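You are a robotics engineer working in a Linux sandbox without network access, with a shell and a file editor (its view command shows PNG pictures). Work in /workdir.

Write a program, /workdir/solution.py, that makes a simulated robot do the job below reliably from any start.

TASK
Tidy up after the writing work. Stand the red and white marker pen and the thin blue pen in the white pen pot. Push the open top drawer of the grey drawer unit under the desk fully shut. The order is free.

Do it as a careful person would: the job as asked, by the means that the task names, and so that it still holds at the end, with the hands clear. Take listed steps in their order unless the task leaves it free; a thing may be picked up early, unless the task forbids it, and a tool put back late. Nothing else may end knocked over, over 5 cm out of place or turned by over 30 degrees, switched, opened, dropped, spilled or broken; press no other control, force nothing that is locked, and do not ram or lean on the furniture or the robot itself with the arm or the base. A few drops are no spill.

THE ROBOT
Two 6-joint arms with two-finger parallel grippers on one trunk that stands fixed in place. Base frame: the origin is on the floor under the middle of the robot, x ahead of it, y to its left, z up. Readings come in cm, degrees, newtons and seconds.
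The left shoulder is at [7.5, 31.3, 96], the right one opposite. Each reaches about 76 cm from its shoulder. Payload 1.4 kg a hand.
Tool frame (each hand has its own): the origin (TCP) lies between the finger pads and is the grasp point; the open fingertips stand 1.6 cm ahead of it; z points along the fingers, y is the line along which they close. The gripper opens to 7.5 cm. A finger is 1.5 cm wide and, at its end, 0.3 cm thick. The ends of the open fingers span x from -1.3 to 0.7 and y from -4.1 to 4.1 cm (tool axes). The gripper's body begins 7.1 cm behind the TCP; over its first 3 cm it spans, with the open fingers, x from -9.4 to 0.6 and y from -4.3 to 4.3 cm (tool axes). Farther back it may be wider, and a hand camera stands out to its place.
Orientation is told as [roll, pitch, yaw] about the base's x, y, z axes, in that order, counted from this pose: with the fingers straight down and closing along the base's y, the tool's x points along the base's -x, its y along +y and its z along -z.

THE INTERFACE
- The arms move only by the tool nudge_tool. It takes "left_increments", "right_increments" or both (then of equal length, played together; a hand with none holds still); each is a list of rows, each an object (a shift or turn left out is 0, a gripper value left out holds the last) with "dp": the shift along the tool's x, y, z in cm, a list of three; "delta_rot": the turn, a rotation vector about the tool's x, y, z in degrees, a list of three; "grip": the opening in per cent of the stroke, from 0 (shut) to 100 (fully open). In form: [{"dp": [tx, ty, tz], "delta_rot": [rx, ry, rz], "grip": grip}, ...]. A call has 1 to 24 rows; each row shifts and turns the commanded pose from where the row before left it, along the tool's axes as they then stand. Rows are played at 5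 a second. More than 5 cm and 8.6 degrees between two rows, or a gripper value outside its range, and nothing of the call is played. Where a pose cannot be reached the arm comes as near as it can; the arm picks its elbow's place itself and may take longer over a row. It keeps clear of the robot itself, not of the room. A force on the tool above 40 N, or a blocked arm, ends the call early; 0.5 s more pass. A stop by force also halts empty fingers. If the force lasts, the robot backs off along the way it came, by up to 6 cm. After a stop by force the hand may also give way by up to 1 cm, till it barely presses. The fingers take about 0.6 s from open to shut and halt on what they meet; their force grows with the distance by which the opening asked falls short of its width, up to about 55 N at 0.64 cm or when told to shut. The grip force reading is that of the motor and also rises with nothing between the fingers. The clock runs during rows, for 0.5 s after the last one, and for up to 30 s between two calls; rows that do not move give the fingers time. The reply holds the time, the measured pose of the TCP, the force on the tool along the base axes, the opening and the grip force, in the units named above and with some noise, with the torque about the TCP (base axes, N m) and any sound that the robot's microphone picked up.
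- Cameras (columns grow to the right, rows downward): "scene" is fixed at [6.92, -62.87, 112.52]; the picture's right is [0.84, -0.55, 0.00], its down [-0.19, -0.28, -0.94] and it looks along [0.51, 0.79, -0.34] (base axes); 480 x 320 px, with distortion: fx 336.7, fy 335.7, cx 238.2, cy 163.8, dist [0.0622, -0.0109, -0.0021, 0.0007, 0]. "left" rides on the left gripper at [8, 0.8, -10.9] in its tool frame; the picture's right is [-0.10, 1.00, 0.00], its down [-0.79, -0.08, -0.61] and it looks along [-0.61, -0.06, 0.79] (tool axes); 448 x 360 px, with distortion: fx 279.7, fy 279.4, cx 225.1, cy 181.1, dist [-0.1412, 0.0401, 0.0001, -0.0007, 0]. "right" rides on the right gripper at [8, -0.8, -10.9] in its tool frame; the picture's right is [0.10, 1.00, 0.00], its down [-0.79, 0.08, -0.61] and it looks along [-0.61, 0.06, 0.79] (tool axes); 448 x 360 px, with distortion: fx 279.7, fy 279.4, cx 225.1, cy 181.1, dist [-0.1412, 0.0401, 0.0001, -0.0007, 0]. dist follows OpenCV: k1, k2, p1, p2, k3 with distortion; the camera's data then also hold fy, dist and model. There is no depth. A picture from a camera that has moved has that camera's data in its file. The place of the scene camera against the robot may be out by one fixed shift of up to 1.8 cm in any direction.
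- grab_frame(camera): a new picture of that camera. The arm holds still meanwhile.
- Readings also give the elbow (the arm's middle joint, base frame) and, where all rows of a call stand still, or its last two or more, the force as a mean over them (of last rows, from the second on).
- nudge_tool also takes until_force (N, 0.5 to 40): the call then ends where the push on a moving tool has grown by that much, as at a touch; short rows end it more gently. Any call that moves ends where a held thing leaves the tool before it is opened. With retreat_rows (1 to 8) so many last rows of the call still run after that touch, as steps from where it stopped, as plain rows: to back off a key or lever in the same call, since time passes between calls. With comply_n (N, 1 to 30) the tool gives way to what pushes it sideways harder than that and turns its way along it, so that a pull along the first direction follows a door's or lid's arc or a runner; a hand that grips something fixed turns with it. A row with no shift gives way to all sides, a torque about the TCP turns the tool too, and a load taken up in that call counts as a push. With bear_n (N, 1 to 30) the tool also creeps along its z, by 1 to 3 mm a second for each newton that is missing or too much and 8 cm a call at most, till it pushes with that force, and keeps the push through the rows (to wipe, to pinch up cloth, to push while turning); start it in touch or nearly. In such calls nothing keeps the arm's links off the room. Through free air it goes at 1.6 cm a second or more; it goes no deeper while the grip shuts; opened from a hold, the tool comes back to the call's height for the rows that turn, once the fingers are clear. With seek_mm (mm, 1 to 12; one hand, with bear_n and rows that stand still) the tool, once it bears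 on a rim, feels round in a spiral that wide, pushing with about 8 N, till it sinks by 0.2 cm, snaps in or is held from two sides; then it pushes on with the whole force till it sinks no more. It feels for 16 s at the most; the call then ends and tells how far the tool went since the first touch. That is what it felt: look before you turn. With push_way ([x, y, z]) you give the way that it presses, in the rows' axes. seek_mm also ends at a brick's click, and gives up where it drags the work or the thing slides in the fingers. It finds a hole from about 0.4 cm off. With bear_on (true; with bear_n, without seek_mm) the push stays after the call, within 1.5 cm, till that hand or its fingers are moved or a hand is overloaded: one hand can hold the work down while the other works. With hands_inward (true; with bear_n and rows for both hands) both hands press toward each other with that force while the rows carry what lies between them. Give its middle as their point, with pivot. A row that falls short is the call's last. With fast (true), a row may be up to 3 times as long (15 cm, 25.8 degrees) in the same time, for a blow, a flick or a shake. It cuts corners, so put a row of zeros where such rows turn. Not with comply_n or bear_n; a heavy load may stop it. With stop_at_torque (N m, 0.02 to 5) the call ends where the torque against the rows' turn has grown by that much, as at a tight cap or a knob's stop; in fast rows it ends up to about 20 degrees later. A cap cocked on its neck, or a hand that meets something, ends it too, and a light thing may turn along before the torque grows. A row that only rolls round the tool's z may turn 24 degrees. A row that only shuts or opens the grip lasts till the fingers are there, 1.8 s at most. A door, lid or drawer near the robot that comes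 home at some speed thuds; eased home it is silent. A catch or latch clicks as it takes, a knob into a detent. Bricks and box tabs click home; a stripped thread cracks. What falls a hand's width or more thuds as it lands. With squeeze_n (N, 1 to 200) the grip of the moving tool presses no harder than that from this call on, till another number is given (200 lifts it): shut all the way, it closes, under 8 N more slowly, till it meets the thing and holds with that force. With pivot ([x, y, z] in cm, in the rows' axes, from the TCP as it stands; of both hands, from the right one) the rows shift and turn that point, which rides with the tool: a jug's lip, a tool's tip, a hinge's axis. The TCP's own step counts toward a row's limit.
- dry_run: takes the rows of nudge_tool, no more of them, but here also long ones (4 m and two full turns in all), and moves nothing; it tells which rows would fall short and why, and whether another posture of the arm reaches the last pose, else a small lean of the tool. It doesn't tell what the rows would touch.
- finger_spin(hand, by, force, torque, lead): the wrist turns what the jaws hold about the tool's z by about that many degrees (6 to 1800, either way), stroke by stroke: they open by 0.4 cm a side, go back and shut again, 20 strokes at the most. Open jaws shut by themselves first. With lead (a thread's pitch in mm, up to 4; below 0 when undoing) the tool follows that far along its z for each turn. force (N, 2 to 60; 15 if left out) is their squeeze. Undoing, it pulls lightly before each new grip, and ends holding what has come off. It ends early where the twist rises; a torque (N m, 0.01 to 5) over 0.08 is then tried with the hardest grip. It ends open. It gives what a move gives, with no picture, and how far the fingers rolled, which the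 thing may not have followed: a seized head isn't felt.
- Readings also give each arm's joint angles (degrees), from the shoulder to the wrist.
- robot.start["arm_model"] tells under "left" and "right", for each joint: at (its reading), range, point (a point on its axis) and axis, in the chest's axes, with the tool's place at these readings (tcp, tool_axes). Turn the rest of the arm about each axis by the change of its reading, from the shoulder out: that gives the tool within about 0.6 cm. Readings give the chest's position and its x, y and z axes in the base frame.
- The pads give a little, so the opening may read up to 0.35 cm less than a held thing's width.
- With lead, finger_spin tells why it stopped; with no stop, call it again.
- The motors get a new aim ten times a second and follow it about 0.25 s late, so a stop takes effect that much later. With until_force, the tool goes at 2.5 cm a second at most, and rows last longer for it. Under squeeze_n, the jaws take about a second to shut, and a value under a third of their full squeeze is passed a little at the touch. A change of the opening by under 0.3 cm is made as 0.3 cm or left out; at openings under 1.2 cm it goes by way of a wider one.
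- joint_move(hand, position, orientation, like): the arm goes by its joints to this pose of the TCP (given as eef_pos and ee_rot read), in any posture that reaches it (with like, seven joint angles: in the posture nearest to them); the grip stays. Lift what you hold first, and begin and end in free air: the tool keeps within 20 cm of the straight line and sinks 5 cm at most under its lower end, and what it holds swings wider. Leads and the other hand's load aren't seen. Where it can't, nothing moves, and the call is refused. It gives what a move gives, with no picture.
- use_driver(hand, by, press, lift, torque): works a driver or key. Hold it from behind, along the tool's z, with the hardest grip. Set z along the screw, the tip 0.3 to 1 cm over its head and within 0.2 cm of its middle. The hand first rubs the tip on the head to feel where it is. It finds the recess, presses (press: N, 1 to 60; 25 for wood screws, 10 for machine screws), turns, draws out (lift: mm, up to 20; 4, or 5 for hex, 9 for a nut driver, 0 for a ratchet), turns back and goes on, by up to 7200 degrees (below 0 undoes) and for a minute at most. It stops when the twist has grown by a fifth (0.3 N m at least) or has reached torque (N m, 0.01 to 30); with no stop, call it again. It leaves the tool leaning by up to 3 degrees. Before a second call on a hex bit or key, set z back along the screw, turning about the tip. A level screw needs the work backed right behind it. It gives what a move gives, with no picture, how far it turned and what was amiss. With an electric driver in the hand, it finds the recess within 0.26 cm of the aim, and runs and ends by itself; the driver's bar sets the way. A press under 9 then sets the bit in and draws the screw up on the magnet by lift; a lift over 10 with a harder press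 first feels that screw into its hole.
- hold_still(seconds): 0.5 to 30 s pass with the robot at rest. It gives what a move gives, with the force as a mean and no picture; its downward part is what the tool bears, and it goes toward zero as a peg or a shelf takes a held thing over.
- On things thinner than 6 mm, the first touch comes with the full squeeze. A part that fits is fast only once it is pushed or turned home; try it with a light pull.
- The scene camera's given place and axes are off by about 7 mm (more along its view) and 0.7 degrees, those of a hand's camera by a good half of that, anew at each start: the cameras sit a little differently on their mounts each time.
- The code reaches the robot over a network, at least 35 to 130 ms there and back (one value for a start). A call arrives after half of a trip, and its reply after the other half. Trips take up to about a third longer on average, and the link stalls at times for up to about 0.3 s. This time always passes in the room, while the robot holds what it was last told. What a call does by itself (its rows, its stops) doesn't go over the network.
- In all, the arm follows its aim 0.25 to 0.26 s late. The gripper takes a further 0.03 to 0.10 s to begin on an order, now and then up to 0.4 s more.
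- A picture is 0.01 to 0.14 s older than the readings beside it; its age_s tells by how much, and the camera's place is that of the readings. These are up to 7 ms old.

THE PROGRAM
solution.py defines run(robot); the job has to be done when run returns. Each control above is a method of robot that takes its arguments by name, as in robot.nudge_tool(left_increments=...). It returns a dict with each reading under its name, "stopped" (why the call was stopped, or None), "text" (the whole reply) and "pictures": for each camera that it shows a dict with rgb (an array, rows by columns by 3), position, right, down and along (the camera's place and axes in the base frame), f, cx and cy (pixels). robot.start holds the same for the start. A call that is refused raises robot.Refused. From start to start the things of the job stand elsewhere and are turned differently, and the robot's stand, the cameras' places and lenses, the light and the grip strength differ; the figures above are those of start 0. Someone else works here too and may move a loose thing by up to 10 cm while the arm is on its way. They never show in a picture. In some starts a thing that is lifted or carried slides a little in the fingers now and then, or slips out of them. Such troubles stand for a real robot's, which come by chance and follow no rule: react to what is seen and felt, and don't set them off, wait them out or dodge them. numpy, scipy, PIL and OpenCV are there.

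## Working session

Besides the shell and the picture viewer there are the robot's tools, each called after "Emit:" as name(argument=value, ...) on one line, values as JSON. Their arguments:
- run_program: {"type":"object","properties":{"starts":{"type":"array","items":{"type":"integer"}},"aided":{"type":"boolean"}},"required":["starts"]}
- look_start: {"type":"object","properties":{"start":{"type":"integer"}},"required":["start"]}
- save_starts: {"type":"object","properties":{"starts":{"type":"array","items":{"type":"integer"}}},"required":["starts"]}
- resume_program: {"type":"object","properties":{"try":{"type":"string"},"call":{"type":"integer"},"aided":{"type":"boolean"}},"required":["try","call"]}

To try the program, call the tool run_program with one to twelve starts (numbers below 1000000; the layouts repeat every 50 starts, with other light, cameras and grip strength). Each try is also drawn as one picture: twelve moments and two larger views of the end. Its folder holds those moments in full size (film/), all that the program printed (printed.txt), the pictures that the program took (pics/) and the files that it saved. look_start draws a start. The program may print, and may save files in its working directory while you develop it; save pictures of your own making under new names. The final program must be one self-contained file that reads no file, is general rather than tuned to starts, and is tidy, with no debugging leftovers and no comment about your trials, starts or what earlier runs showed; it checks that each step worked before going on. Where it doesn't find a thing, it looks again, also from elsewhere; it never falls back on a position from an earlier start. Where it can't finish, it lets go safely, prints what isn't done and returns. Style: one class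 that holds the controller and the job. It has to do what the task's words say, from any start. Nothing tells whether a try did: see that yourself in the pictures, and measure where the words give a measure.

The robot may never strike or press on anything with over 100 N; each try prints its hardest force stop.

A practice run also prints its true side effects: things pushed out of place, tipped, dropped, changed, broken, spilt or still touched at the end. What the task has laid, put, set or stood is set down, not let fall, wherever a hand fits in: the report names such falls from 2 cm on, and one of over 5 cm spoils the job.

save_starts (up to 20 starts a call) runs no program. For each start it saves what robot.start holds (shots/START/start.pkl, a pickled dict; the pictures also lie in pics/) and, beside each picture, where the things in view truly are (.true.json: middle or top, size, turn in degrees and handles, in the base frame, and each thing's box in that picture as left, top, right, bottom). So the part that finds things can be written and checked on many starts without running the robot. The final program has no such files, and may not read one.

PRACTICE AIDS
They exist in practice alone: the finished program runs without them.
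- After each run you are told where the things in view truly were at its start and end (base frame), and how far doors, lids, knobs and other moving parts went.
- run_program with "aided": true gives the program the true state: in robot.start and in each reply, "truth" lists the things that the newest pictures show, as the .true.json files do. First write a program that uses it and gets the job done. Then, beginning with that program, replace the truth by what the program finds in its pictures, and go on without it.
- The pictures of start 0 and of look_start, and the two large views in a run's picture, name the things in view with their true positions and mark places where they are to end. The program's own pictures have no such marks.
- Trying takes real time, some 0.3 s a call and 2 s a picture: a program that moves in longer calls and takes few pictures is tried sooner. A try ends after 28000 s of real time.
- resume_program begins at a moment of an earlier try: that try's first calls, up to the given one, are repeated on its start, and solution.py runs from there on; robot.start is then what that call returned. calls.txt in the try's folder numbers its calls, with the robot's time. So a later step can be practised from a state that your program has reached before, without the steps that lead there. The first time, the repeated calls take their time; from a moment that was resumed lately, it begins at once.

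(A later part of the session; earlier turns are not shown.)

Emit:
run_program(starts=[0,4,10,16,29,32], aided=true)

```text
start 0: the program ran to its end; ended at 217 s after 105 calls; force stops 0; side effects: none; picture: runs/007_start0/film.png
truly, at the start (base frame, cm): marker pen middle [50.8, 30.8, 76.9], turned 23.0 degrees; pen pot middle [59.6, 2.6, 80.9], turned -84.0 degrees; pen middle [66.1, -9.1, 76.5], turned -17.0 degrees; top drawer unit drawer middle [51.3, -1.0, 50.3], slid to 28.0 (shut 0.0, open 45.5); bench video light middle [36.0, -64.6, 99.7], turned -36.0 degrees; water bottle middle [81.0, -22.0, 86.6], turned -90.0 degrees; lid middle [81.0, -22.0, 97.0], turned -90.0 degrees
truly, at the end (base frame, cm): marker pen middle [61.1, 1.5, 82.9], turned -26.0 degrees; pen pot middle [59.6, 2.2, 80.9], turned -84.0 degrees; pen middle [58.8, 2.3, 82.3], turned 56.0 degrees; top drawer unit drawer middle [79.3, -1.0, 50.3], slid to -0.0 (shut 0.0, open 45.5); lid middle [81.0, -22.0, 97.0], turned -90.0 degrees
truly, parts that move: top drawer unit drawer slides from 0 (shut) to 455 (open) mm: 280 at the start, -0 to 280 on the way, -0 at the end; middle drawer unit drawer slides from 0 (shut) to 455 (open) mm: 0 at the start, 0 to 0 on the way, 0 at the end; cd case lid turns from 0 (shut) to 175 (open) degrees: -0 at the start, -0 to -0 on the way, -0 at the end; cd case lid turns from 0 (shut) to 175 (open) degrees: -0 at the start, -0 to -0 on the way, -0 at the end; cd case lid turns from 0 (shut) to 175 (open) degrees: -0 at the start, -0 to -0 on the way, -0 at the end
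.6  3.3 94.8] up [13.2 -0.1 55.4] TRUE [61.2, 2.8, 94.6] -3.0
   touch_down: 0.47 tcp [60.3  3.4 87.3] off [0.2 0.1 1.1] F [-1.3, 1.3, 3.6] gap 1.92 gf 25.6
   look #15 right
   track_pot: [59.8  3.  75.7] TRUE [59.6, 2.6, 80.9] -84.0
[130] >> let_go ()
   set_fingers: tcp [60.3  3.4 87.4] off [0.3 0.2 1.2] F [-0.6, 1.1, -0.3] gap 3.33 gf 0.1
[139] >> inspect_pot ()
   look #16 left
   look #17 right
   track_pot: [59.8  3.2 75.7] TRUE [59.7, 2.6, 80.9] -84.0
   find_standing: marker {place=[-0.3  0.5  3.3 -0.4  1. ] fit=0.67 worst=0.67 seen=1.00} TRUE [61.2, 2.4, 83.0] -15.0
[142] >> pick_up (blue pen)
   plan_grip: (right,[-1. -1. 35.  9. 12.])
   look #18 right
   look #19 left
   track_pot: [59.6  3.1 75.7] TRUE [59.7, 2.6, 80.9] -84.0
   track_lying: [ 66.9  -8.1  75.7 342.8] TRUE [66.1, -9.1, 76.5] -17.0
   touch_down: 0.34 tcp [61.9 -7.  77.8] off [ 0.1 -0.   0.9] F [-2.5, 0.1, 5.1] gap 4.16 gf 0.1
   set_fingers: tcp [62.  -7.  77.7] off [0.2 0.  0.8] F [-3.6, -1.2, 3.5] gap 1.96 gf 0.2
   set_fingers: tcp [62.2 -7.  77.6] off [0.4 0.  0.7] F [-3.0, 0.0, 3.0] gap 0.87 gf 31.3
[159] >> stand_in_pot ()
   look #20 left
   track_pot: [59.6  3.6 75.7] TRUE [59.7, 2.6, 80.9] -84.0
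       {place=[0.5 0.4 1.1] fit=0.58 worst=0.58 seen=0.62}
       {place=[ 0.5  0.4 -0. ] fit=0.59 worst=0.59 seen=0.62}
   measure_held: True dtip [-0.1  0.   0.8] swing 1 middle [59.2  0.7 94.5] up [-6.8 -2.9 56.5] TRUE [58.7, 0.3, 95.4] 24.0
   touch_down: -0.71 tcp [57.4  3.8 87.9] off [0.1 0.1 1.1] F [3.2, 5.4, 2.4] gap 0.86 gf 31.0
   look #21 left
   track_pot: [60.   3.2 75.7] TRUE [59.8, 2.6, 80.9] -85.0
[190] >> let_go ()
   set_fingers: tcp [57.4  3.8 87.7] off [0.1 0.1 0.9] F [-1.0, -2.5, 1.9] gap 2.45 gf 0.1
[200] >> inspect_pot ()
   look #22 left
   look #23 right
   track_pot: [59.9  2.9 75.7] TRUE [59.6, 2.2, 80.9] -84.0
   find_standing: marker {place=[-0.4  0.4  2.2 -0.9  1. ] fit=0.69 worst=0.71 seen=1.00} TRUE [61.1, 1.5, 82.9] -26.0
   find_standing: blue pen {place=[ 2.   4.1 -2.2 -1.4 -1. ] fit=0.57 worst=0.57 seen=1.00} TRUE [58.8, 2.3, 82.3] 56.0
[208] >> inspect_pot ()
   look #24 left
   look #25 right
   track_pot: [59.9  2.9 75.7] TRUE [59.6, 2.2, 80.9] -84.0
   find_standing: marker {place=[-0.4  0.4  2.2 -0.9  1. ] fit=0.68 worst=0.71 seen=1.00} TRUE [61.1, 1.5, 82.9] -26.0
   find_standing: blue pen {place=[ 1.9  3.4 -2.2 -1.3 -1. ] fit=0.57 worst=0.58 seen=1.00} TRUE [58.8, 2.3, 82.3] 56.0
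Done: both pens stand in the pot, the drawer is shut.

start 4: the program ran to its end; ended at 364 s after 178 calls; force stops 0; side effects: none; picture: runs/007_start4/film.png
truly, at the start (base frame, cm): marker pen middle [53.9, 31.2, 76.9], turned 73.0 degrees; pen pot middle [64.9, 13.9, 80.9], turned -38.0 degrees; pen middle [62.3, -11.0, 76.5], turned -151.0 degrees; top drawer unit drawer middle [51.3, 4.0, 50.3], slid to 28.0 (shut 0.0, open 45.5); bench video light middle [36.0, -59.6, 99.7], turned -36.0 degrees; memory stick cap middle [73.9, 25.3, 76.5], turned -85.0 degrees; memory stick cap middle [73.9, 20.8, 76.5], turned -85.0 degrees; memory stick middle [76.2, 25.5, 76.5], turned -85.0 degrees; memory stick middle [76.2, 21.0, 76.5], turned -85.0 degrees; mug middle [78.0, 10.0, 80.7], turned -70.0 degrees; water bottle middle [81.0, -17.0, 86.6], turned -90.0 degrees; cd case middle [82.0, 37.0, 76.5], turned -91.0 degrees; lid middle [81.0, -17.0, 97.0], turned -90.0 degrees
truly, at the end (base frame, cm): marker pen middle [65.4, 13.6, 83.1], turned -4.0 degrees; pen pot middle [64.9, 13.9, 80.9], turned -38.0 degrees; pen middle [62.5, 13.2, 83.3], turned -126.0 degrees; top drawer unit drawer middle [79.3, 4.0, 50.3], slid to -0.0 (shut 0.0, open 45.5); bench video light middle [36.0, -59.6, 99.7], turned -36.0 degrees; memory stick cap middle [73.9, 25.3, 76.5], turned -85.0 degrees; memory stick cap middle [73.9, 20.8, 76.5], turned -85.0 degrees
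truly, parts that move: top drawer unit drawer slides from 0 (shut) to 455 (open) mm: 280 at the start, -0 to 280 on the way, -0 at the end; middle drawer unit drawer slides from 0 (shut) to 455 (open) mm: 0 at the start, 0 to 0 on the way, 0 at the end; cd case lid turns from 0 (shut) to 175 (open) degrees: -0 at the start, -0 to -0 on the way, -0 at the end; cd case lid turns from 0 (shut) to 175 (open) degrees: -0 at the start, -0 to -0 on the way, -0 at the end; cd case lid turns from 0 (shut) to 175 (open) degrees: -0 at the start, -0 to -0 on the way, -0 at the end; cd stop button slides from 0 (shut) to 2 (open) mm: -0 at the start, -0 to -0 on the way, -0 at the end
touch_down: -0.33 tcp [ 55.3 -16.9  77.2] off [0.1 0.1 0.9] F [8.3, 1.7, 3.9] gap 0.79 gf 35.7
[283] >> let_go ()
   set_fingers: tcp [ 55.8 -16.8  77.2] off [0.6 0.1 0.9] F [1.5, 0.6, 3.7] gap 2.47 gf 0.2
[288] >> pick_up (blue pen)
   plan_grip: (right,[ 1.  1. 20.  0.  0.])
   look #34 right
   look #35 left
   track_pot: [64.6 13.2 75.8] TRUE [64.9, 13.9, 80.9] -38.0
   track_lying: [54.8 -7.  75.8 89.3] TRUE [55.0, -11.1, 76.4] -89.0
[301] >> pick_up (blue pen)
   plan_grip: (right,[-1.  1. 20.  0.  0.])
   look #36 right
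   look #37 left
   track_pot: [64.4 13.2 75.8] TRUE [64.9, 13.9, 80.9] -38.0
   track_lying: [ 54.6 -11.5  75.8 269.8] TRUE [55.0, -11.1, 76.4] -89.0
[304] >> pick_up (blue pen)
   plan_grip: (right,[ 1.  1. 20.  0.  0.])
   look #38 right
   look #39 left
   track_pot: [64.3 13.2 75.8] TRUE [64.9, 13.9, 80.9] -38.0
   track_lying: [ 54.7 -11.4  75.8 270.5] TRUE [55.0, -11.1, 76.4] -89.0
   touch_down: -0.44 tcp [ 54.9 -16.   77.2] off [ 0.1 -0.1  0.8] F [-0.9, 0.2, 3.0] gap 3.79 gf 0.1
   set_fingers: tcp [ 54.6 -15.9  77.2] off [-0.1  0.   0.7] F [-6.5, -1.2, 4.2] gap 1.9 gf 0.4
   set_fingers: tcp [ 54.6 -15.9  77.2] off [-0.1  0.   0.7] F [0.4, -1.0, 4.1] gap 0.82 gf 43.2
[320] >> stand_in_pot ()
   look #40 left
   track_pot: [64.4 13.3 75.8] TRUE [64.9, 13.9, 80.9] -38.0
       {place=[-0.1  0.6  0.7] fit=0.68 worst=0.68 seen=1.00}
       {place=[-0.2  0.8 -0.6] fit=0.68 worst=0.68 seen=1.00}
   measure_held: True dtip [ 0.1  0.  -0.7] swing 1 middle [62.  12.2 95.4] up [ 0.5 -6.9 56.6] TRUE [62.3, 12.7, 95.3] -95.0
   touch_down: 0.27 tcp [62.1 12.4 87.8] off [0.2 0.1 0.9] F [1.0, 0.7, 1.6] gap 0.82 gf 42.9
   look #41 left
   track_pot: [64.7 13.3 75.8] TRUE [64.9, 13.9, 80.9] -38.0
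[340] >> let_go ()
   set_fingers: tcp [62.  12.4 87.3] off [0.2 0.  0.4] F [-0.8, -0.4, 1.4] gap 2.52 gf 0.0
[348] >> inspect_pot ()
   look #42 left
   look #43 right
   track_pot: [64.9 13.  75.8] TRUE [64.9, 13.9, 80.9] -38.0
   find_standing: marker {place=[ 0.7 -0.1  0.5 -0.3 -1. ] fit=0.49 worst=0.49 seen=1.00} TRUE [65.4, 13.6, 83.1] -4.0
   find_standing: blue pen None TRUE [62.5, 13.2, 83.3] -126.0
[356] >> inspect_pot ()
   look #44 left
   look #45 right
   track_pot: [64.9 13.  75.8] TRUE [64.9, 13.9, 80.9] -38.0
   find_standing: marker {place=[ 0.7 -0.1  0.5 -0.4 -1. ] fit=0.49 worst=0.49 seen=1.00} TRUE [65.4, 13.6, 83.1] -4.0
   find_standing: blue pen None TRUE [62.5, 13.2, 83.3] -126.0
Not done: the blue pen is not in the pot.

start 10: the program ran to its end; ended at 277 s after 139 calls; force stops 0; side effects: none; picture: runs/007_start10/film.png
truly, at the start (base frame, cm): marker pen middle [57.3, 9.6, 76.9], turned 4.0 degrees; pen pot middle [55.6, -0.5, 80.9], turned -3.0 degrees; pen middle [53.8, -23.6, 76.5], turned -123.0 degrees; top drawer unit drawer middle [51.3, -6.0, 50.3], slid to 28.0 (shut 0.0, open 45.5); memory stick cap middle [73.9, 15.3, 76.5], turned -85.0 degrees; bench video light middle [36.0, -69.6, 99.7], turned -36.0 degrees; memory stick cap middle [73.9, 10.8, 76.5], turned -85.0 degrees; water bottle middle [81.0, -27.0, 86.6], turned -90.0 degrees; memory stick middle [76.2, 15.5, 76.5], turned -85.0 degrees; lid middle [81.0, -27.0, 97.0], turned -90.0 degrees; memory stick middle [76.2, 11.0, 76.5], turned -85.0 degrees; cd case middle [82.0, 27.0, 76.5], turned -91.0 degrees; cd case middle [78.5, 48.0, 76.5], turned -87.0 degrees; music disc middle [82.5, 27.0, 76.5], turned -91.0 degrees
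truly, at the end (base frame, cm): marker pen middle [56.4, -0.4, 83.1], turned -38.0 degrees; pen pot middle [55.6, -0.5, 80.9], turned -3.0 degrees; pen middle [53.8, -23.6, 76.5], turned -123.0 degrees; top drawer unit drawer middle [79.3, -6.0, 50.3], slid to -0.0 (shut 0.0, open 45.5); lid middle [81.0, -27.0, 97.0], turned -90.0 degrees
truly, parts that move: top drawer unit drawer slides from 0 (shut) to 455 (open) mm: 280 at the start, -0 to 280 on the way, -0 at the end; middle drawer unit drawer slides from 0 (shut) to 455 (open) mm: 0 at the start, 0 to 0 on the way, 0 at the end; cd case lid turns from 0 (shut) to 175 (open) degrees: -0 at the start, -0 to -0 on the way, -0 at the end; cd case lid turns from 0 (shut) to 175 (open) degrees: -0 at the start, -0 to -0 on the way, -0 at the end; cd case lid turns from 0 (shut) to 175 (open) degrees: -0 at the start, -0 to -0 on the way, -0 at the end; cd stop button slides from 0 (shut) to 2 (open) mm: -0 at the start, -0 to -0 on the way, -0 at the end; cd play button slides from 0 (shut) to 2 (open) mm: -0 at the start, -0 to -0 on the way, -0 at the end
, 76.5] -123.0
[137] >> search ()
   look #24 left
   look #25 left
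   look #26 left
   look #27 left
   look #28 left
   look #29 right
   look #30 right
   look #31 right
   look #32 right
   look #33 right
[185] >> inspect_pot ()
   look #34 left
   look #35 right
   track_pot: [56.3 -0.9 75.6] TRUE [55.6, -0.5, 80.9] -3.0
   find_standing: blue pen None TRUE [53.8, -23.6, 76.5] -123.0
[191] >> pick_up (marker)
   plan_grip: (right,[-1. -1. 40. -5.  0.])
   look #36 right
   look #37 left
   track_pot: [56.6 -1.2 75.6] TRUE [55.6, -0.5, 80.9] -3.0
   track_lying: [58.1  9.2 75.6  2.3] TRUE [57.3, 9.6, 76.9] 4.0
   touch_down: 0.16 tcp [52.8  9.1 77.6] off [0.2 0.1 2. ] F [-3.2, -3.5, 3.6] gap 4.62 gf 0.0
   set_fingers: tcp [53.   9.4 77.5] off [0.3 0.4 1.9] F [1.9, 3.7, 3.8] gap 2.81 gf 0.1
   set_fingers: tcp [53.1  9.6 77.5] off [0.5 0.5 1.8] F [-4.2, -3.8, 1.6] gap 1.58 gf 23.8
[214] >> stand_in_pot ()
   look #38 left
   track_pot: [56.4 -1.4 75.6] TRUE [55.6, -0.5, 80.9] -3.0
       {place=[-0.6  0.   1. ] fit=0.67 worst=0.67 seen=0.67}
       {place=[-0.6  0.4 -1.5] fit=0.67 worst=0.67 seen=0.67}
   measure_held: True dtip [ 0.6  0.  -0.2] swing 1 middle [57.  -1.  97.2] up [-2.9 -1.5 56.9] TRUE [56.1, -0.2, 97.1] 14.0
   look #39 left
   track_pot: [56.5 -1.3 75.6] TRUE [55.6, -0.5, 80.9] -3.0
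       {place=[-0.  -0.   0.3] fit=0.68 worst=0.68 seen=0.67}
       {place=[ 0.   0.6 -3.6] fit=0.67 worst=0.67 seen=0.67}
   measure_held: True dtip [ 0.6  0.  -0.2] swing 1 middle [56.5 -1.3 94.4] up [ 0.  0. 57.] TRUE [55.6, -0.6, 94.2] -64.0
   touch_down: 0.48 tcp [56.1 -0.9 88.1] off [0.1 0.1 2.3] F [1.2, 2.7, 2.8] gap 1.58 gf 23.2
   look #40 left
   track_pot: [56.9 -1.5 75.6] TRUE [55.6, -0.5, 80.9] -3.0
[253] >> let_go ()
   set_fingers: tcp [56.  -0.9 87.8] off [0.1 0.1 2. ] F [0.4, 0.3, 2.1] gap 3.38 gf 0.1
[263] >> inspect_pot ()
   look #41 left
   look #42 right
   track_pot: [56.5 -1.  75.6] TRUE [55.6, -0.5, 80.9] -3.0
   find_standing: marker {place=[ 0.7  0.2  0.9  0.1 -1. ] fit=0.54 worst=0.56 seen=1.00} TRUE [56.4, -0.4, 83.1] -38.0
   find_standing: blue pen None TRUE [53.8, -23.6, 76.5] -123.0
[269] >> inspect_pot ()
   look #43 left
   look #44 right
   track_pot: [56.5 -1.  75.6] TRUE [55.6, -0.5, 80.9] -3.0
   find_standing: marker {place=[ 0.7  0.1  0.9  0.  -1. ] fit=0.54 worst=0.55 seen=1.00} TRUE [56.4, -0.4, 83.1] -38.0
   find_standing: blue pen None TRUE [53.8, -23.6, 76.5] -123.0
Not done: the blue pen is not in the pot.

start 16: the program ran to its end; ended at 286 s after 140 calls; force stops 0; side effects: none; picture: runs/007_start16/film.png
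truly, at the start (base frame, cm): marker pen middle [60.1, 31.2, 76.9], turned 148.0 degrees; pen pot middle [70.7, 5.3, 80.9], turned 16.0 degrees; pen middle [63.3, -6.0, 76.5], turned 20.0 degrees; top drawer unit drawer middle [56.3, -1.0, 50.3], slid to 28.0 (shut 0.0, open 45.5); bench video light middle [41.0, -64.6, 99.7], turned -36.0 degrees
truly, at the end (base frame, cm): marker pen middle [71.5, 5.0, 83.1], turned -37.0 degrees; pen pot middle [70.7, 5.3, 80.9], turned 16.0 degrees; pen middle [55.7, -11.4, 76.5], turned 90.0 degrees; top drawer unit drawer middle [84.3, -1.0, 50.3], slid to -0.0 (shut 0.0, open 45.5); bench video light middle [41.0, -64.6, 99.7], turned -36.0 degrees
truly, parts that move: top drawer unit drawer slides from 0 (shut) to 455 (open) mm: 280 at the start, -0 to 280 on the way, -0 at the end; cd case lid turns from 0 (shut) to 175 (open) degrees: -0 at the start, -0 to -0 on the way, -0 at the end; cd case lid turns from 0 (shut) to 175 (open) degrees: -0 at the start, -0 to -0 on the way, -0 at the end; cd case lid turns from 0 (shut) to 175 (open) degrees: -0 at the start, -0 to -0 on the way, -0 at the end; cd stop button slides from 0 (shut) to 2 (open) mm: -0 at the start, -0 to -0 on the way, -0 at the end
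9] F [-3.9, -1.3, 3.8] gap 5.4 gf 0.2
   set_fingers: tcp [56.8 34.4 77.3] off [-0.1 -0.1  0.9] F [-4.0, -1.4, 3.6] gap 2.81 gf 0.0
   set_fingers: tcp [57.2 34.5 77.3] off [0.3 0.  0.9] F [-4.4, -1.0, 3.4] gap 1.92 gf 22.4
[186] >> stand_in_pot ()
   look #25 right
   track_pot: [70.1  3.8 75.7] TRUE [70.7, 5.3, 80.9] 16.0
       {place=[-0.3 -0.  -1. ] fit=0.69 worst=0.69 seen=0.44}
       {place=[-0.3 -0.1 -0.8] fit=0.69 worst=0.69 seen=0.44}
   measure_held: True dtip [-0.4  0.   0.1] swing -1 middle [69.8  3.7 95. ] up [-0.9  0.5 57. ] TRUE [70.4, 5.3, 94.7] 126.0
   touch_down: 0.51 tcp [69.8  4.3 87.8] off [ 0.4 -0.1  1.7] F [-1.5, 0.9, 2.8] gap 1.92 gf 22.5
   look #26 right
   track_pot: [70.1  3.6 75.7] TRUE [70.7, 5.3, 80.9] 16.0
[210] >> let_go ()
   set_fingers: tcp [69.5  4.4 87.1] off [ 0.2 -0.   1. ] F [-5.4, 1.5, 1.6] gap 3.29 gf 0.1
[218] >> inspect_pot ()
   look #27 left
   look #28 right
   track_pot: [69.8  3.7 75.7] TRUE [70.7, 5.3, 80.9] 16.0
   find_standing: marker {place=[ 0.9  0.1  0.9 -0.3  1. ] fit=0.70 worst=0.70 seen=1.00} TRUE [71.5, 5.0, 83.1] -37.0
[222] >> pick_up (blue pen)
   plan_grip: (right,[-1. -1. 25.  0.  0.])
   look #29 right
   look #30 left
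   track_pot: [69.7  3.7 75.7] TRUE [70.7, 5.3, 80.9] 16.0
   track_lying: [62.6 -7.3 75.7 17.7] TRUE [63.3, -6.0, 76.5] 20.0
   touch_down: 0.02 tcp [58.  -8.7 77.5] off [0.1 0.1 0.6] F [0.4, 0.9, 4.3] gap 3.81 gf 0.1
   set_fingers: tcp [58.2 -8.6 77.5] off [0.3 0.1 0.6] F [4.9, 2.8, 4.4] gap 2.04 gf 1.6
   set_fingers: tcp [58.3 -8.6 77.5] off [0.3 0.2 0.6] F [-3.2, -1.8, 2.8] gap 1.11 gf 22.6
   plan_relay: {cost=1.27 place=[ 54.2 -12.   75.7  90. ] grip=[-1. -1. 25.  0.  0.] possible=True}
[240] >> lay_down ()
   touch_down: 0.07 tcp [ 54.7 -17.   77.5] off [ 0.5 -0.   1.9] F [-2.5, 0.3, 3.8] gap 1.07 gf 21.3
[255] >> let_go ()
   set_fingers: tcp [ 55.1 -16.9  77.6] off [0.9 0.1 1.9] F [-0.2, -1.2, 2.5] gap 2.52 gf 0.0
[259] >> pick_up (blue pen)
   plan_grip: (right,[-1.  1. 10.  0.  0.])
   look #31 right
   look #32 left
   track_pot: [69.6  3.7 75.7] TRUE [70.7, 5.3, 80.9] 16.0
   track_lying: None TRUE [55.7, -11.4, 76.5] 90.0
[269] >> inspect_pot ()
   look #33 left
   look #34 right
   track_pot: [69.5  4.1 75.7] TRUE [70.7, 5.3, 80.9] 16.0
   find_standing: marker {place=[ 1.   0.1  0.8 -0.2  1. ] fit=0.68 worst=0.68 seen=1.00} TRUE [71.5, 5.0, 83.1] -37.0
   find_standing: blue pen None TRUE [55.7, -11.4, 76.5] 90.0
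Not done: the blue pen is not in the pot.

start 29: the program ran to its end; ended at 500 s after 345 calls; force stops 0; side effects: pen is still touched; picture: runs/007_start29/film.png
truly, at the start (base frame, cm): marker pen middle [57.4, 3.6, 76.9], turned -86.0 degrees; pen pot middle [45.5, 8.2, 80.9], turned 40.0 degrees; pen middle [50.6, -17.1, 76.5], turned 48.0 degrees; top drawer unit drawer middle [46.3, -6.0, 50.3], slid to 28.0 (shut 0.0, open 45.5); memory stick cap middle [68.9, 15.3, 76.5], turned -85.0 degrees; water bottle middle [76.0, -27.0, 86.6], turned -90.0 degrees; memory stick cap middle [68.9, 10.8, 76.5], turned -85.0 degrees; memory stick middle [71.2, 15.5, 76.5], turned -85.0 degrees; lid middle [76.0, -27.0, 97.0], turned -90.0 degrees; cd case middle [77.0, 27.0, 76.5], turned -91.0 degrees; memory stick middle [71.2, 11.0, 76.5], turned -85.0 degrees; cd case middle [73.5, 48.0, 76.5], turned -87.0 degrees; cd case lid middle [77.7, 27.0, 76.9], turned to -0.0 degrees (shut 0.0, open 175.0); cd case lid middle [74.2, 48.0, 76.9], turned to -0.0 degrees (shut 0.0, open 175.0); bench video light middle [31.0, -69.6, 99.7], turned -36.0 degrees; mug middle [73.0, 0.0, 80.7], turned -70.0 degrees
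truly, at the end (base frame, cm): marker pen middle [46.3, 8.1, 83.1], turned -101.0 degrees; pen pot middle [46.2, 8.6, 80.9], turned 41.0 degrees; pen middle [33.5, -30.0, 97.1], turned 0.0 degrees; top drawer unit drawer middle [46.3, -6.0, 50.3], slid to 28.0 (shut 0.0, open 45.5); lid middle [76.0, -27.0, 97.0], turned -90.0 degrees; water bottle middle [76.0, -27.0, 86.6], turned -90.0 degrees; memory stick cap middle [68.9, 15.3, 76.5], turned -85.0 degrees; memory stick cap middle [68.9, 10.8, 76.5], turned -85.0 degrees; memory stick middle [71.2, 15.5, 76.5], turned -85.0 degrees
truly, parts that move: top drawer unit drawer slides from 0 (shut) to 455 (open) mm: 280 at the start, 280 to 280 on the way, 280 at the end; cd case lid turns from 0 (shut) to 175 (open) degrees: -0 at the start, -0 to -0 on the way, -0 at the end; cd case lid turns from 0 (shut) to 175 (open) degrees: -0 at the start, -0 to -0 on the way, -0 at the end; cd case lid turns from 0 (shut) to 175 (open) degrees: -0 at the start, -0 to -0 on the way, -0 at the end; cd stop button slides from 0 (shut) to 2 (open) mm: -0 at the start, -0 to -0 on the way, -0 at the end
gap 0.82 gf 34.7
   look #59 left
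   track_pot: [45.2  7.5 75.8] TRUE [46.0, 8.5, 80.9] 41.0
Setback: the blue pen did not go down into the pot.
[430] >> stand_in_pot ()
   look #60 left
   track_pot: [45.5  7.4 75.8] TRUE [46.0, 8.5, 80.9] 41.0
       {place=[0.1 0.1 0.5] fit=0.70 worst=0.70 seen=1.00}
       {place=[ 0.1  0.2 -0.2] fit=0.70 worst=0.70 seen=1.00}
   measure_held: True dtip [-0.6  0.  -0.4] swing 3 middle [45.9  9.1 94.9] up [ 7.2  0.8 56.5] TRUE [46.6, 10.0, 94.5] 4.0
   touch_down: 2.28 tcp [46.4  8.4 90.4] off [0.4 0.3 2.9] F [-2.4, -2.1, 5.0] gap 0.82 gf 34.4
   look #61 left
   track_pot: [45.3  7.5 75.8] TRUE [46.0, 8.5, 80.9] 41.0
Setback: the blue pen did not go down into the pot.
[445] >> stand_in_pot ()
   look #62 left
   track_pot: [45.5  7.4 75.8] TRUE [46.0, 8.5, 80.9] 41.0
       {place=[ 0.  -0.  -0.2] fit=0.70 worst=0.70 seen=1.00}
       {place=[ 0. -0. -0.] fit=0.70 worst=0.70 seen=1.00}
   measure_held: True dtip [-0.6  0.  -0.4] swing 2 middle [46.1  9.2 94.9] up [ 6.6 -0.2 56.6] TRUE [46.8, 10.1, 94.6] -1.0
   touch_down: 2.24 tcp [46.4  8.3 90.4] off [0.5 0.2 2.8] F [-3.6, -1.8, 5.5] gap 0.82 gf 35.0
   look #63 left
   track_pot: [45.2  7.5 75.8] TRUE [46.0, 8.5, 80.9] 41.0
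Setback: the blue pen did not go down into the pot.
[458] >> stand_in_pot ()
   look #64 left
   track_pot: [45.5  7.6 75.8] TRUE [46.0, 8.5, 80.9] 41.0
       {place=[-0.   0.  -0.2] fit=0.70 worst=0.70 seen=1.00}
       {place=[-0.   0.1 -0.5] fit=0.70 worst=0.70 seen=1.00}
   measure_held: True dtip [-0.6  0.  -0.4] swing 2 middle [46.3  9.  95.2] up [-3.2  5.9 56.6] TRUE [47.1, 9.9, 94.8] 118.0
   touch_down: 2.30 tcp [46.2  8.8 90.4] off [0.  0.5 2.9] F [-3.3, -2.0, 7.4] gap 0.82 gf 34.8
   look #65 left
   track_pot: [45.4  7.7 75.8] TRUE [46.2, 8.6, 80.9] 41.0
Setback: the blue pen did not go down into the pot.
[473] >> stand_in_pot ()
   look #66 left
   track_pot: [45.2  7.8 75.8] TRUE [46.2, 8.6, 80.9] 41.0
       {place=[-0.1 -0.1 -0.1] fit=0.71 worst=0.71 seen=1.00}
       {place=[-0.1 -0.1  0.2] fit=0.71 worst=0.71 seen=1.00}
   measure_held: True dtip [-0.7  0.  -0.3] swing 2 middle [45.3  9.6 95.4] up [-0.2 -0.2 57. ] TRUE [45.8, 10.6, 95.1] 87.0
   touch_down: 2.18 tcp [45.7  8.6 90.2] off [0.5 0.2 2.8] F [-2.8, -2.2, 7.7] gap 0.82 gf 35.0
   look #67 left
   track_pot: [45.2  7.7 75.8] TRUE [46.2, 8.6, 80.9] 41.0
Setback: the blue pen did not go down into the pot.
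Not done: the blue pen is not in the pot; the drawer is not shut.

start 32: the program ran to its end; ended at 288 s after 141 calls; force stops 0; side effects: none; picture: runs/007_start32/film.png
truly, at the start (base frame, cm): marker pen middle [54.6, 23.1, 76.9], turned 91.0 degrees; pen pot middle [63.9, 3.1, 80.9], turned 141.0 degrees; pen middle [70.5, -11.9, 76.5], turned 116.0 degrees; top drawer unit drawer middle [56.3, -6.0, 50.3], slid to 28.0 (shut 0.0, open 45.5); bench video light middle [41.0, -69.6, 99.7], turned -36.0 degrees; memory stick cap middle [78.9, 15.3, 76.5], turned -85.0 degrees
truly, at the end (base frame, cm): marker pen middle [64.0, 2.9, 83.1], turned -20.0 degrees; pen pot middle [63.9, 3.1, 80.9], turned 141.0 degrees; pen middle [69.1, -13.1, 76.6], turned 95.0 degrees; top drawer unit drawer middle [84.3, -6.0, 50.3], slid to -0.0 (shut 0.0, open 45.5)
truly, parts that move: top drawer unit drawer slides from 0 (shut) to 455 (open) mm: 280 at the start, -0 to 280 on the way, -0 at the end; middle drawer unit drawer slides from 0 (shut) to 455 (open) mm: 0 at the start, 0 to 0 on the way, 0 at the end; cd case lid turns from 0 (shut) to 175 (open) degrees: -0 at the start, -0 to -0 on the way, -0 at the end; cd case lid turns from 0 (shut) to 175 (open) degrees: -0 at the start, -0 to -0 on the way, -0 at the end; cd case lid turns from 0 (shut) to 175 (open) degrees: -0 at the start, -0 to -0 on the way, -0 at the end
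63.9  2.3 76.4] TRUE [63.9, 3.1, 80.9] 141.0
[123] >> let_go ()
   set_fingers: tcp [63.6  2.7 87.8] off [ 0.1 -0.   0.3] F [-0.2, 0.6, 2.6] gap 3.37 gf 0.1
[132] >> inspect_pot ()
   look #16 left
   look #17 right
   track_pot: [64.4  2.  76.4] TRUE [63.9, 3.1, 80.9] 141.0
   find_standing: marker {place=[ 0.  -0.1  0.   0.1  1. ] fit=0.60 worst=0.60 seen=1.00} TRUE [64.0, 2.9, 83.1] -20.0
[136] >> pick_up (blue pen)
   plan_grip: (right,[ 1. -1. 45. 18. 36.])
   look #18 right
   look #19 left
   track_pot: [64.4  2.3 76.4] TRUE [63.9, 3.1, 80.9] 141.0
   track_lying: [ 70.1 -12.3  76.4 114.7] TRUE [70.5, -11.9, 76.5] 116.0
   touch_down: 0.31 tcp [66.2 -8.4 78.5] off [-0.6 -0.3  0.9] F [-8.7, -2.6, 7.4] gap 5.02 gf 0.9
   set_fingers: tcp [66.4 -8.5 78.1] off [-0.4 -0.4  0.5] F [-7.2, -3.6, 6.3] gap 2.01 gf 0.6
   set_fingers: tcp [66.7 -8.1 77.8] off [-0.1 -0.   0.2] F [-6.2, -1.4, 6.4] gap 0.0 gf 43.5
   send right 2 rows {} -> a pose was out of reach tcp [67.4 -7.3 78.7] off [0. 0. 0.] F [0.5, 1.6, -0.8] gap 3.8 gf 0.1
   set_fingers: tcp [67.4 -7.3 78.7] off [0. 0. 0.] F [0.5, 1.6, -0.8] gap 3.8 gf 0.1
Setback: the fingers missed the blue pen.
[160] >> search ()
   look #20 left
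   look #21 left
   look #22 left
   look #23 left
   look #24 left
   look #25 right
   look #26 right
   look #27 right
   look #28 right
   look #29 right
[210] >> inspect_pot ()
   look #30 left
   look #31 right
   track_pot: [63.9  2.4 76.4] TRUE [63.9, 3.1, 80.9] 141.0
   find_standing: marker {place=[ 0.6  0.3  0.1 -0.1  1. ] fit=0.63 worst=0.64 seen=1.00} TRUE [64.0, 2.9, 83.1] -20.0
   find_standing: blue pen None TRUE [69.1, -13.1, 76.6] 95.0
[218] >> search ()
   look #32 left
   look #33 left
   look #34 left
   look #35 left
   look #36 left
   look #37 right
   look #38 right
   look #39 right
   look #40 right
   look #41 right
[268] >> inspect_pot ()
   look #42 left
   look #43 right
   track_pot: [63.7  2.3 76.4] TRUE [63.9, 3.1, 80.9] 141.0
   find_standing: marker {place=[ 0.6  0.   0.2 -0.2  1. ] fit=0.68 worst=0.69 seen=1.00} TRUE [64.0, 2.9, 83.1] -20.0
   find_standing: blue pen None TRUE [69.1, -13.1, 76.6] 95.0
[277] >> inspect_pot ()
   look #44 left
   look #45 right
   track_pot: [64.   2.2 76.4] TRUE [63.9, 3.1, 80.9] 141.0
   find_standing: marker {place=[ 0.2  0.1  0.  -0.1  1. ] fit=0.68 worst=0.69 seen=1.00} TRUE [64.0, 2.9, 83.1] -20.0
   find_standing: blue pen None TRUE [69.1, -13.1, 76.6] 95.0
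Not done: the blue pen is not in the pot.
```

```bash
cd /workdir && cat build.sh && cat src/a_head.py
```

```text
#!/bin/sh
cd /workdir; cat src/a_head.py src/b_see.py src/c_plan.py src/d_job.py > solution.py
[ "$1" = final ] || cat src/z_dev.py >> solution.py
python3 -c "import ast;ast.parse(open('solution.py').read())" && wc -l solution.py
"""Stand the marker and the blue pen in the pen pot and shut the drawer under the desk.

The hands first look the desk over from a few poses. Those pictures calibrate both arms and
give the places of the things. Each pen is then taken near one end, with a grip chosen so that
the same hand can turn it upright over the pot; a pen that lies badly for that is first laid
down in a better place. The free hand watches. Lengths are in cm and angles in degrees.
"""
import itertools
from collections import Counter, defaultdict
from types import SimpleNamespace

import cv2
import numpy as np
from scipy.spatial.transform import Rotation

HANDS = ("left", "right")
OTHER = {"left": "right", "right": "left"}
UP = np.array([0.0, 0.0, 1.0])
TOOL_DOWN = np.diag([-1.0, 1.0, -1.0])

# Arm: joints are (turn, shoulder, elbow, wrist pitch, wrist yaw, roll), all counted right-handed.
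UPPER_ARM, FOREARM, WRIST_LINK, SHOULDER_OUT, ELBOW_BEND = 26.4, 25.23, 7.4, 2.0, 13.76
WRIST_TO_TCP = np.array([4.42, 0.0, 16.62])
JOINT_LOW = np.array([-100.0, -40.0, 28.0, -84.0, -68.0, -113.0])
JOINT_HIGH = np.array([100.0, 113.0, 150.0, 84.0, 68.0, 113.0])
MIRROR = {"left": np.array([-1, 1, 1, 1, -1, -1]), "right": np.ones(6)}
STROKE = 7.5
FINGERTIP = np.array([-0.15, 0.0, 1.6])
TIP_SPHERES, FINGER_SPHERES = 6, 16
ZOOM, BORDER = 1.5, 30
ROBOT_BOXES = (((-10, -45, 82), (16.5, 45, 89.5)), ((-20, -16, 0), (10, 16, 130)))

# Poses of the right arm that look down at the drawer and over the desk; the left arm mirrors them.
DRAWER_VIEW = (30, 0, 100, 80, 0, 30)
DESK_VIEWS = ((48, 31, 73, 77, -39, 59), (22, 16, 69, 68, 7, 79), (27, 49, 40, 71, 22, -16),
              (18, -7, 106, 51, 26, 10), (44, -5, 91, 61, -24, -11))
REST = (0, 0, 100, 60, 0, 0)

# The things. A pen's bands are (from, to, colour, whether it has that colour) along its axis;
# tinted and plain are places on that axis with and without its tint.
RED, BLUE, WHITE, GLEAM, PALE, REDNESS, BLUENESS = range(7)
PENS = {
    "marker": SimpleNamespace(
        half=6.75, radius=0.92, grip_in=2.2, bank=25, colour=RED, patch=4.5,
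        bands=((-6.7, -6.0, RED, True), (-5.5, -1.8, GLEAM, True), (-1.6, 1.8, GLEAM, True),
               (2.3, 4.4, RED, True), (4.6, 6.6, RED, True)),
        tint=REDNESS, tinted=(-6.75, -6.5, -6.2, 2.5, 3.4, 4.3, 5.2, 6.2, 6.75), plain=(-8.2, -5.2, -3, 0, 1.4, 8.2)),
    "blue pen": SimpleNamespace(
        half=7.1, radius=0.5, grip_in=2.9, bank=15, colour=BLUE, patch=-2.35,
        bands=((-6.2, -3.8, BLUE, True), (-3.6, -1.6, BLUE, True), (-1.0, 1.5, BLUE, True),
               (2.0, 3.6, BLUE, False), (2.2, 6.4, PALE, True)),
        tint=BLUENESS, tinted=(-6.1, -5.2, -4.3, -3.3, -2.3, -0.7, 0.4, 1.3), plain=(-8, -7.1, 2.2, 3, 4)),
}
POT_RADIUS, POT_INSIDE, POT_HEIGHT, POT_FLOOR = 4.0, 3.65, 9.8, 0.4
FRONT_HALF_WIDTH, FRONT_HEIGHT, FRONT_THICKNESS, BOX_HALF_WIDTH = 21.0, 13.0, 1.8, 17.5
HANDLE_HALF_WIDTH, HANDLE_DEPTH, LONGEST_PUSH = 8.5, 4.0, 33.0
DESK_HEIGHT_GUESS, DESK_THICKNESS, CLEAR_DEPTH, CLUTTER_HEIGHT = 76.0, 5.5, 31.0, 25.0

# A hold is (side of the hand on which the pen's free end lies, tilt of the fingers toward that end).
HOLDS = ((1, -10), (1, 0), (1, 10), (1, 20), (1, 30), (-1, 10), (-1, 25), (-1, 35), (-1, 40), (-1, 45))
HOVER, OPENING, SQUEEZE, PUSH = 11.5, 2.8, 25, 15
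RELAY_COST = 6.0


class DeskTidier:
    """The controller of both arms, and the job."""

    def __init__(self, robot):
        self.robot = robot
        self.reading = robot.start
        self.random = np.random.default_rng(0)
        self.base = {hand: np.array(robot.start["arm_model"][hand]["point"][0][:2]
                                    + [robot.start["chest position"][2]]) for hand in HANDS}
        self.joint_error = {hand: np.zeros(6) for hand in HANDS}
        self.mount_error = {hand: np.zeros(6) for hand in HANDS}
        self.mount = {hand: self.mount_of(hand, robot.start["pictures"][hand]) for hand in HANDS}
        self.command = {hand: self.read_pose(hand) for hand in HANDS}
        self.aim = {hand: self.joints(hand) for hand in HANDS}
        self.trim = {hand: np.zeros(6) for hand in HANDS}
        self.desk = DESK_HEIGHT_GUESS
        self.edge = None
        self.pot = None
        self.drawer = None
        self.lying = {}
        self.standing = {}
        self.held = None
        self.released = set()
        self.drawer_shut = False
        self.tries = Counter()
        self.relays = Counter()
        self.failed = defaultdict(list)

    # ------------------------------------------------------------------ geometry

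    @staticmethod
    def unit(vectors):
        return vectors / np.maximum(np.linalg.norm(vectors, axis=-1, keepdims=True), 1e-9)

    @staticmethod
    def turn(vectors):
        """Rotation matrices of rotation vectors in degrees."""
        return Rotation.from_rotvec(vectors, degrees=True).as_matrix()

    @staticmethod
    def level(azimuth):
        """Level unit vectors with these azimuths."""
        angle = np.radians(azimuth)
        return np.stack([np.cos(angle), np.sin(angle), np.zeros_like(angle)], -1)

    @staticmethod
    def grid(*axes):
        """All combinations of the axes' values, one flat array for each axis."""
        return [values.ravel() for values in np.meshgrid(*axes, indexing="ij")]

    @staticmethod
    def segment_distance(points, start, end):
        span = end - start
        share = ((points - start) * span).sum(-1) / (span * span).sum(-1)
        return np.linalg.norm(points - start - np.clip(share, 0, 1)[..., None] * span, axis=-1)

    @staticmethod
    def box_distance(points, low, high):
        beyond = np.maximum(np.subtract(low, points), np.subtract(points, high))
        return np.linalg.norm(np.maximum(beyond, 0), axis=-1) + np.minimum(beyond.max(-1), 0)

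    def chain(self, hand, joints):
        """The arm's shoulder, elbow, wrist and tool for arrays of joint angles."""
        turn, shoulder, elbow, pitch, yaw, roll = np.moveaxis(np.asarray(joints, float), -1, 0)
        out, side = self.level(turn), self.level(turn + 90)

        def leaning(angle):
            angle = np.radians(angle)[..., None]
            return out * np.sin(angle) + UP * np.cos(angle)

        arm = SimpleNamespace(shoulder=self.base[hand] + SHOULDER_OUT * out)
        arm.elbow = arm.shoulder + UPPER_ARM * leaning(shoulder)
        arm.bend = arm.elbow + FOREARM * leaning(shoulder + elbow - ELBOW_BEND)
        link, arm.under = leaning(shoulder + elbow + pitch), leaning(shoulder + elbow + pitch + 90)
        arm.wrist = arm.bend + WRIST_LINK * link
        yaw, roll = np.radians(yaw)[..., None], np.radians(roll)[..., None]
        z = link * np.cos(yaw) + side * np.sin(yaw)
        x = arm.under * np.cos(roll) + np.cross(z, arm.under) * np.sin(roll)
        arm.axes = np.stack([x, np.cross(z, x), z], -1)
        arm.tcp = arm.wrist + arm.axes @ WRIST_TO_TCP
        return arm

    def forward(self, hand, joints):
        arm = self.chain(hand, joints)
        return arm.tcp, arm.axes

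    def inverse(self, hand, tcp, axes):
        """Joint angles for tool poses; out of reach, the elbow comes out straight."""
        wrist = tcp - axes @ WRIST_TO_TCP - self.base[hand]
        turn = np.degrees(np.arctan2(wrist[..., 1], wrist[..., 0]))
        out, side, z = self.level(turn), self.level(turn + 90), axes[..., 2]
        yaw = np.arcsin(np.clip((z * side).sum(-1), -1, 1))
        lean = np.arctan2((z * out).sum(-1), z[..., 2]) % (2 * np.pi)
        ahead = np.hypot(wrist[..., 0], wrist[..., 1]) - SHOULDER_OUT - WRIST_LINK * np.sin(lean)
        above = wrist[..., 2] - WRIST_LINK * np.cos(lean)
        fold = np.arccos(np.clip((ahead ** 2 + above ** 2 - UPPER_ARM ** 2 - FOREARM ** 2)
                                 / (2 * UPPER_ARM * FOREARM), -1, 1))
        shoulder = np.arctan2(ahead, above) - np.arctan2(FOREARM * np.sin(fold),
                                                         UPPER_ARM + FOREARM * np.cos(fold))
        elbow = fold + np.radians(ELBOW_BEND)
        under = out * np.cos(lean)[..., None] - UP * np.sin(lean)[..., None]
        roll = np.arctan2((np.cross(under, axes[..., 0]) * z).sum(-1), (under * axes[..., 0]).sum(-1))
        return np.degrees(np.stack([np.radians(turn), shoulder, elbow, lean - shoulder - elbow, yaw, roll], -1))

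    def joint_margin(self, hand, joints):
        """Degrees that true joint angles keep from the ends of their working range."""
        motors = joints - self.joint_error[hand]
        return np.minimum(motors - JOINT_LOW, JOINT_HIGH - motors).min(-1)

    def read_pose(self, hand):
        turned = Rotation.from_euler("xyz", self.reading[f"{hand}_ee_rot"], degrees=True).as_matrix()
        return np.array(self.reading[f"{hand}_eef_pos"], float), turned @ TOOL_DOWN

    def joints(self, hand):
        """The true joint angles as the arm stands."""
        return self.inverse(hand, *self.read_pose(hand)) + self.joint_error[hand]

    def pose(self, hand):
        """The true pose of the tool as it stands."""
        return self.forward(hand, self.joints(hand))

    def gap(self, hand):
        return self.reading[f"{hand}_finger_gap"]

    def spheres(self, hand, joints, gap):
        """Spheres that cover the arm, as (centres, radii). The first four are the fingertips."""
        finger = [(0.3, 0.15, 1.3, 0.3), (-0.6, 0.15, 1.3, 0.3), (0.0, 0.3, -0.3, 0.6), (-1.5, 0.3, -0.5, 0.5),
                  (-0.3, 0.7, -2.5, 0.9), (-3.0, 0.5, -2.7, 0.6), (-0.8, 1.3, -5.0, 1.4), (-4.6, 1.0, -5.3, 1.0),
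                  (-0.5, 2.3, -7.4, 1.2), (-4.4, 2.3, -7.4, 1.2), (-8.4, 2.3, -7.6, 1.2)]
        parts = [(x, side * (gap / 2 + y), z, radius) for x, y, z, radius in finger for side in (1, -1)]
        parts += [(x, y, -8.6, 1.7) for x in (-1.0, -4.4, -7.9) for y in (-2.9, 0.0, 2.9)]
        aside = 0.8 if hand == "left" else -0.8
        parts += [(-4.4, 0, -12, 3.6), (-4.4, 0, -16.6, 3.8), (2, 0, -12.8, 0.9), (5, aside, -12.4, 0.9),
                  (8.8, aside, -11.9, 1.8)]
        parts = np.array(parts)
        arm = self.chain(hand, joints)
        links = [(arm.wrist - 4 * arm.under, 4.0), (arm.bend, 4.5), (arm.elbow, 5.5)]
        links += [(arm.bend + share * (arm.elbow - arm.bend), 4.0) for share in (0.2, 0.4, 0.6, 0.8)]
        centres = np.concatenate([arm.tcp[..., None, :] + parts[:, :3] @ np.swapaxes(arm.axes, -1, -2),
                                  np.stack([centre for centre, _ in links], -2)], -2)
        return centres, np.concatenate([parts[:, 3], [radius for _, radius in links]])
```

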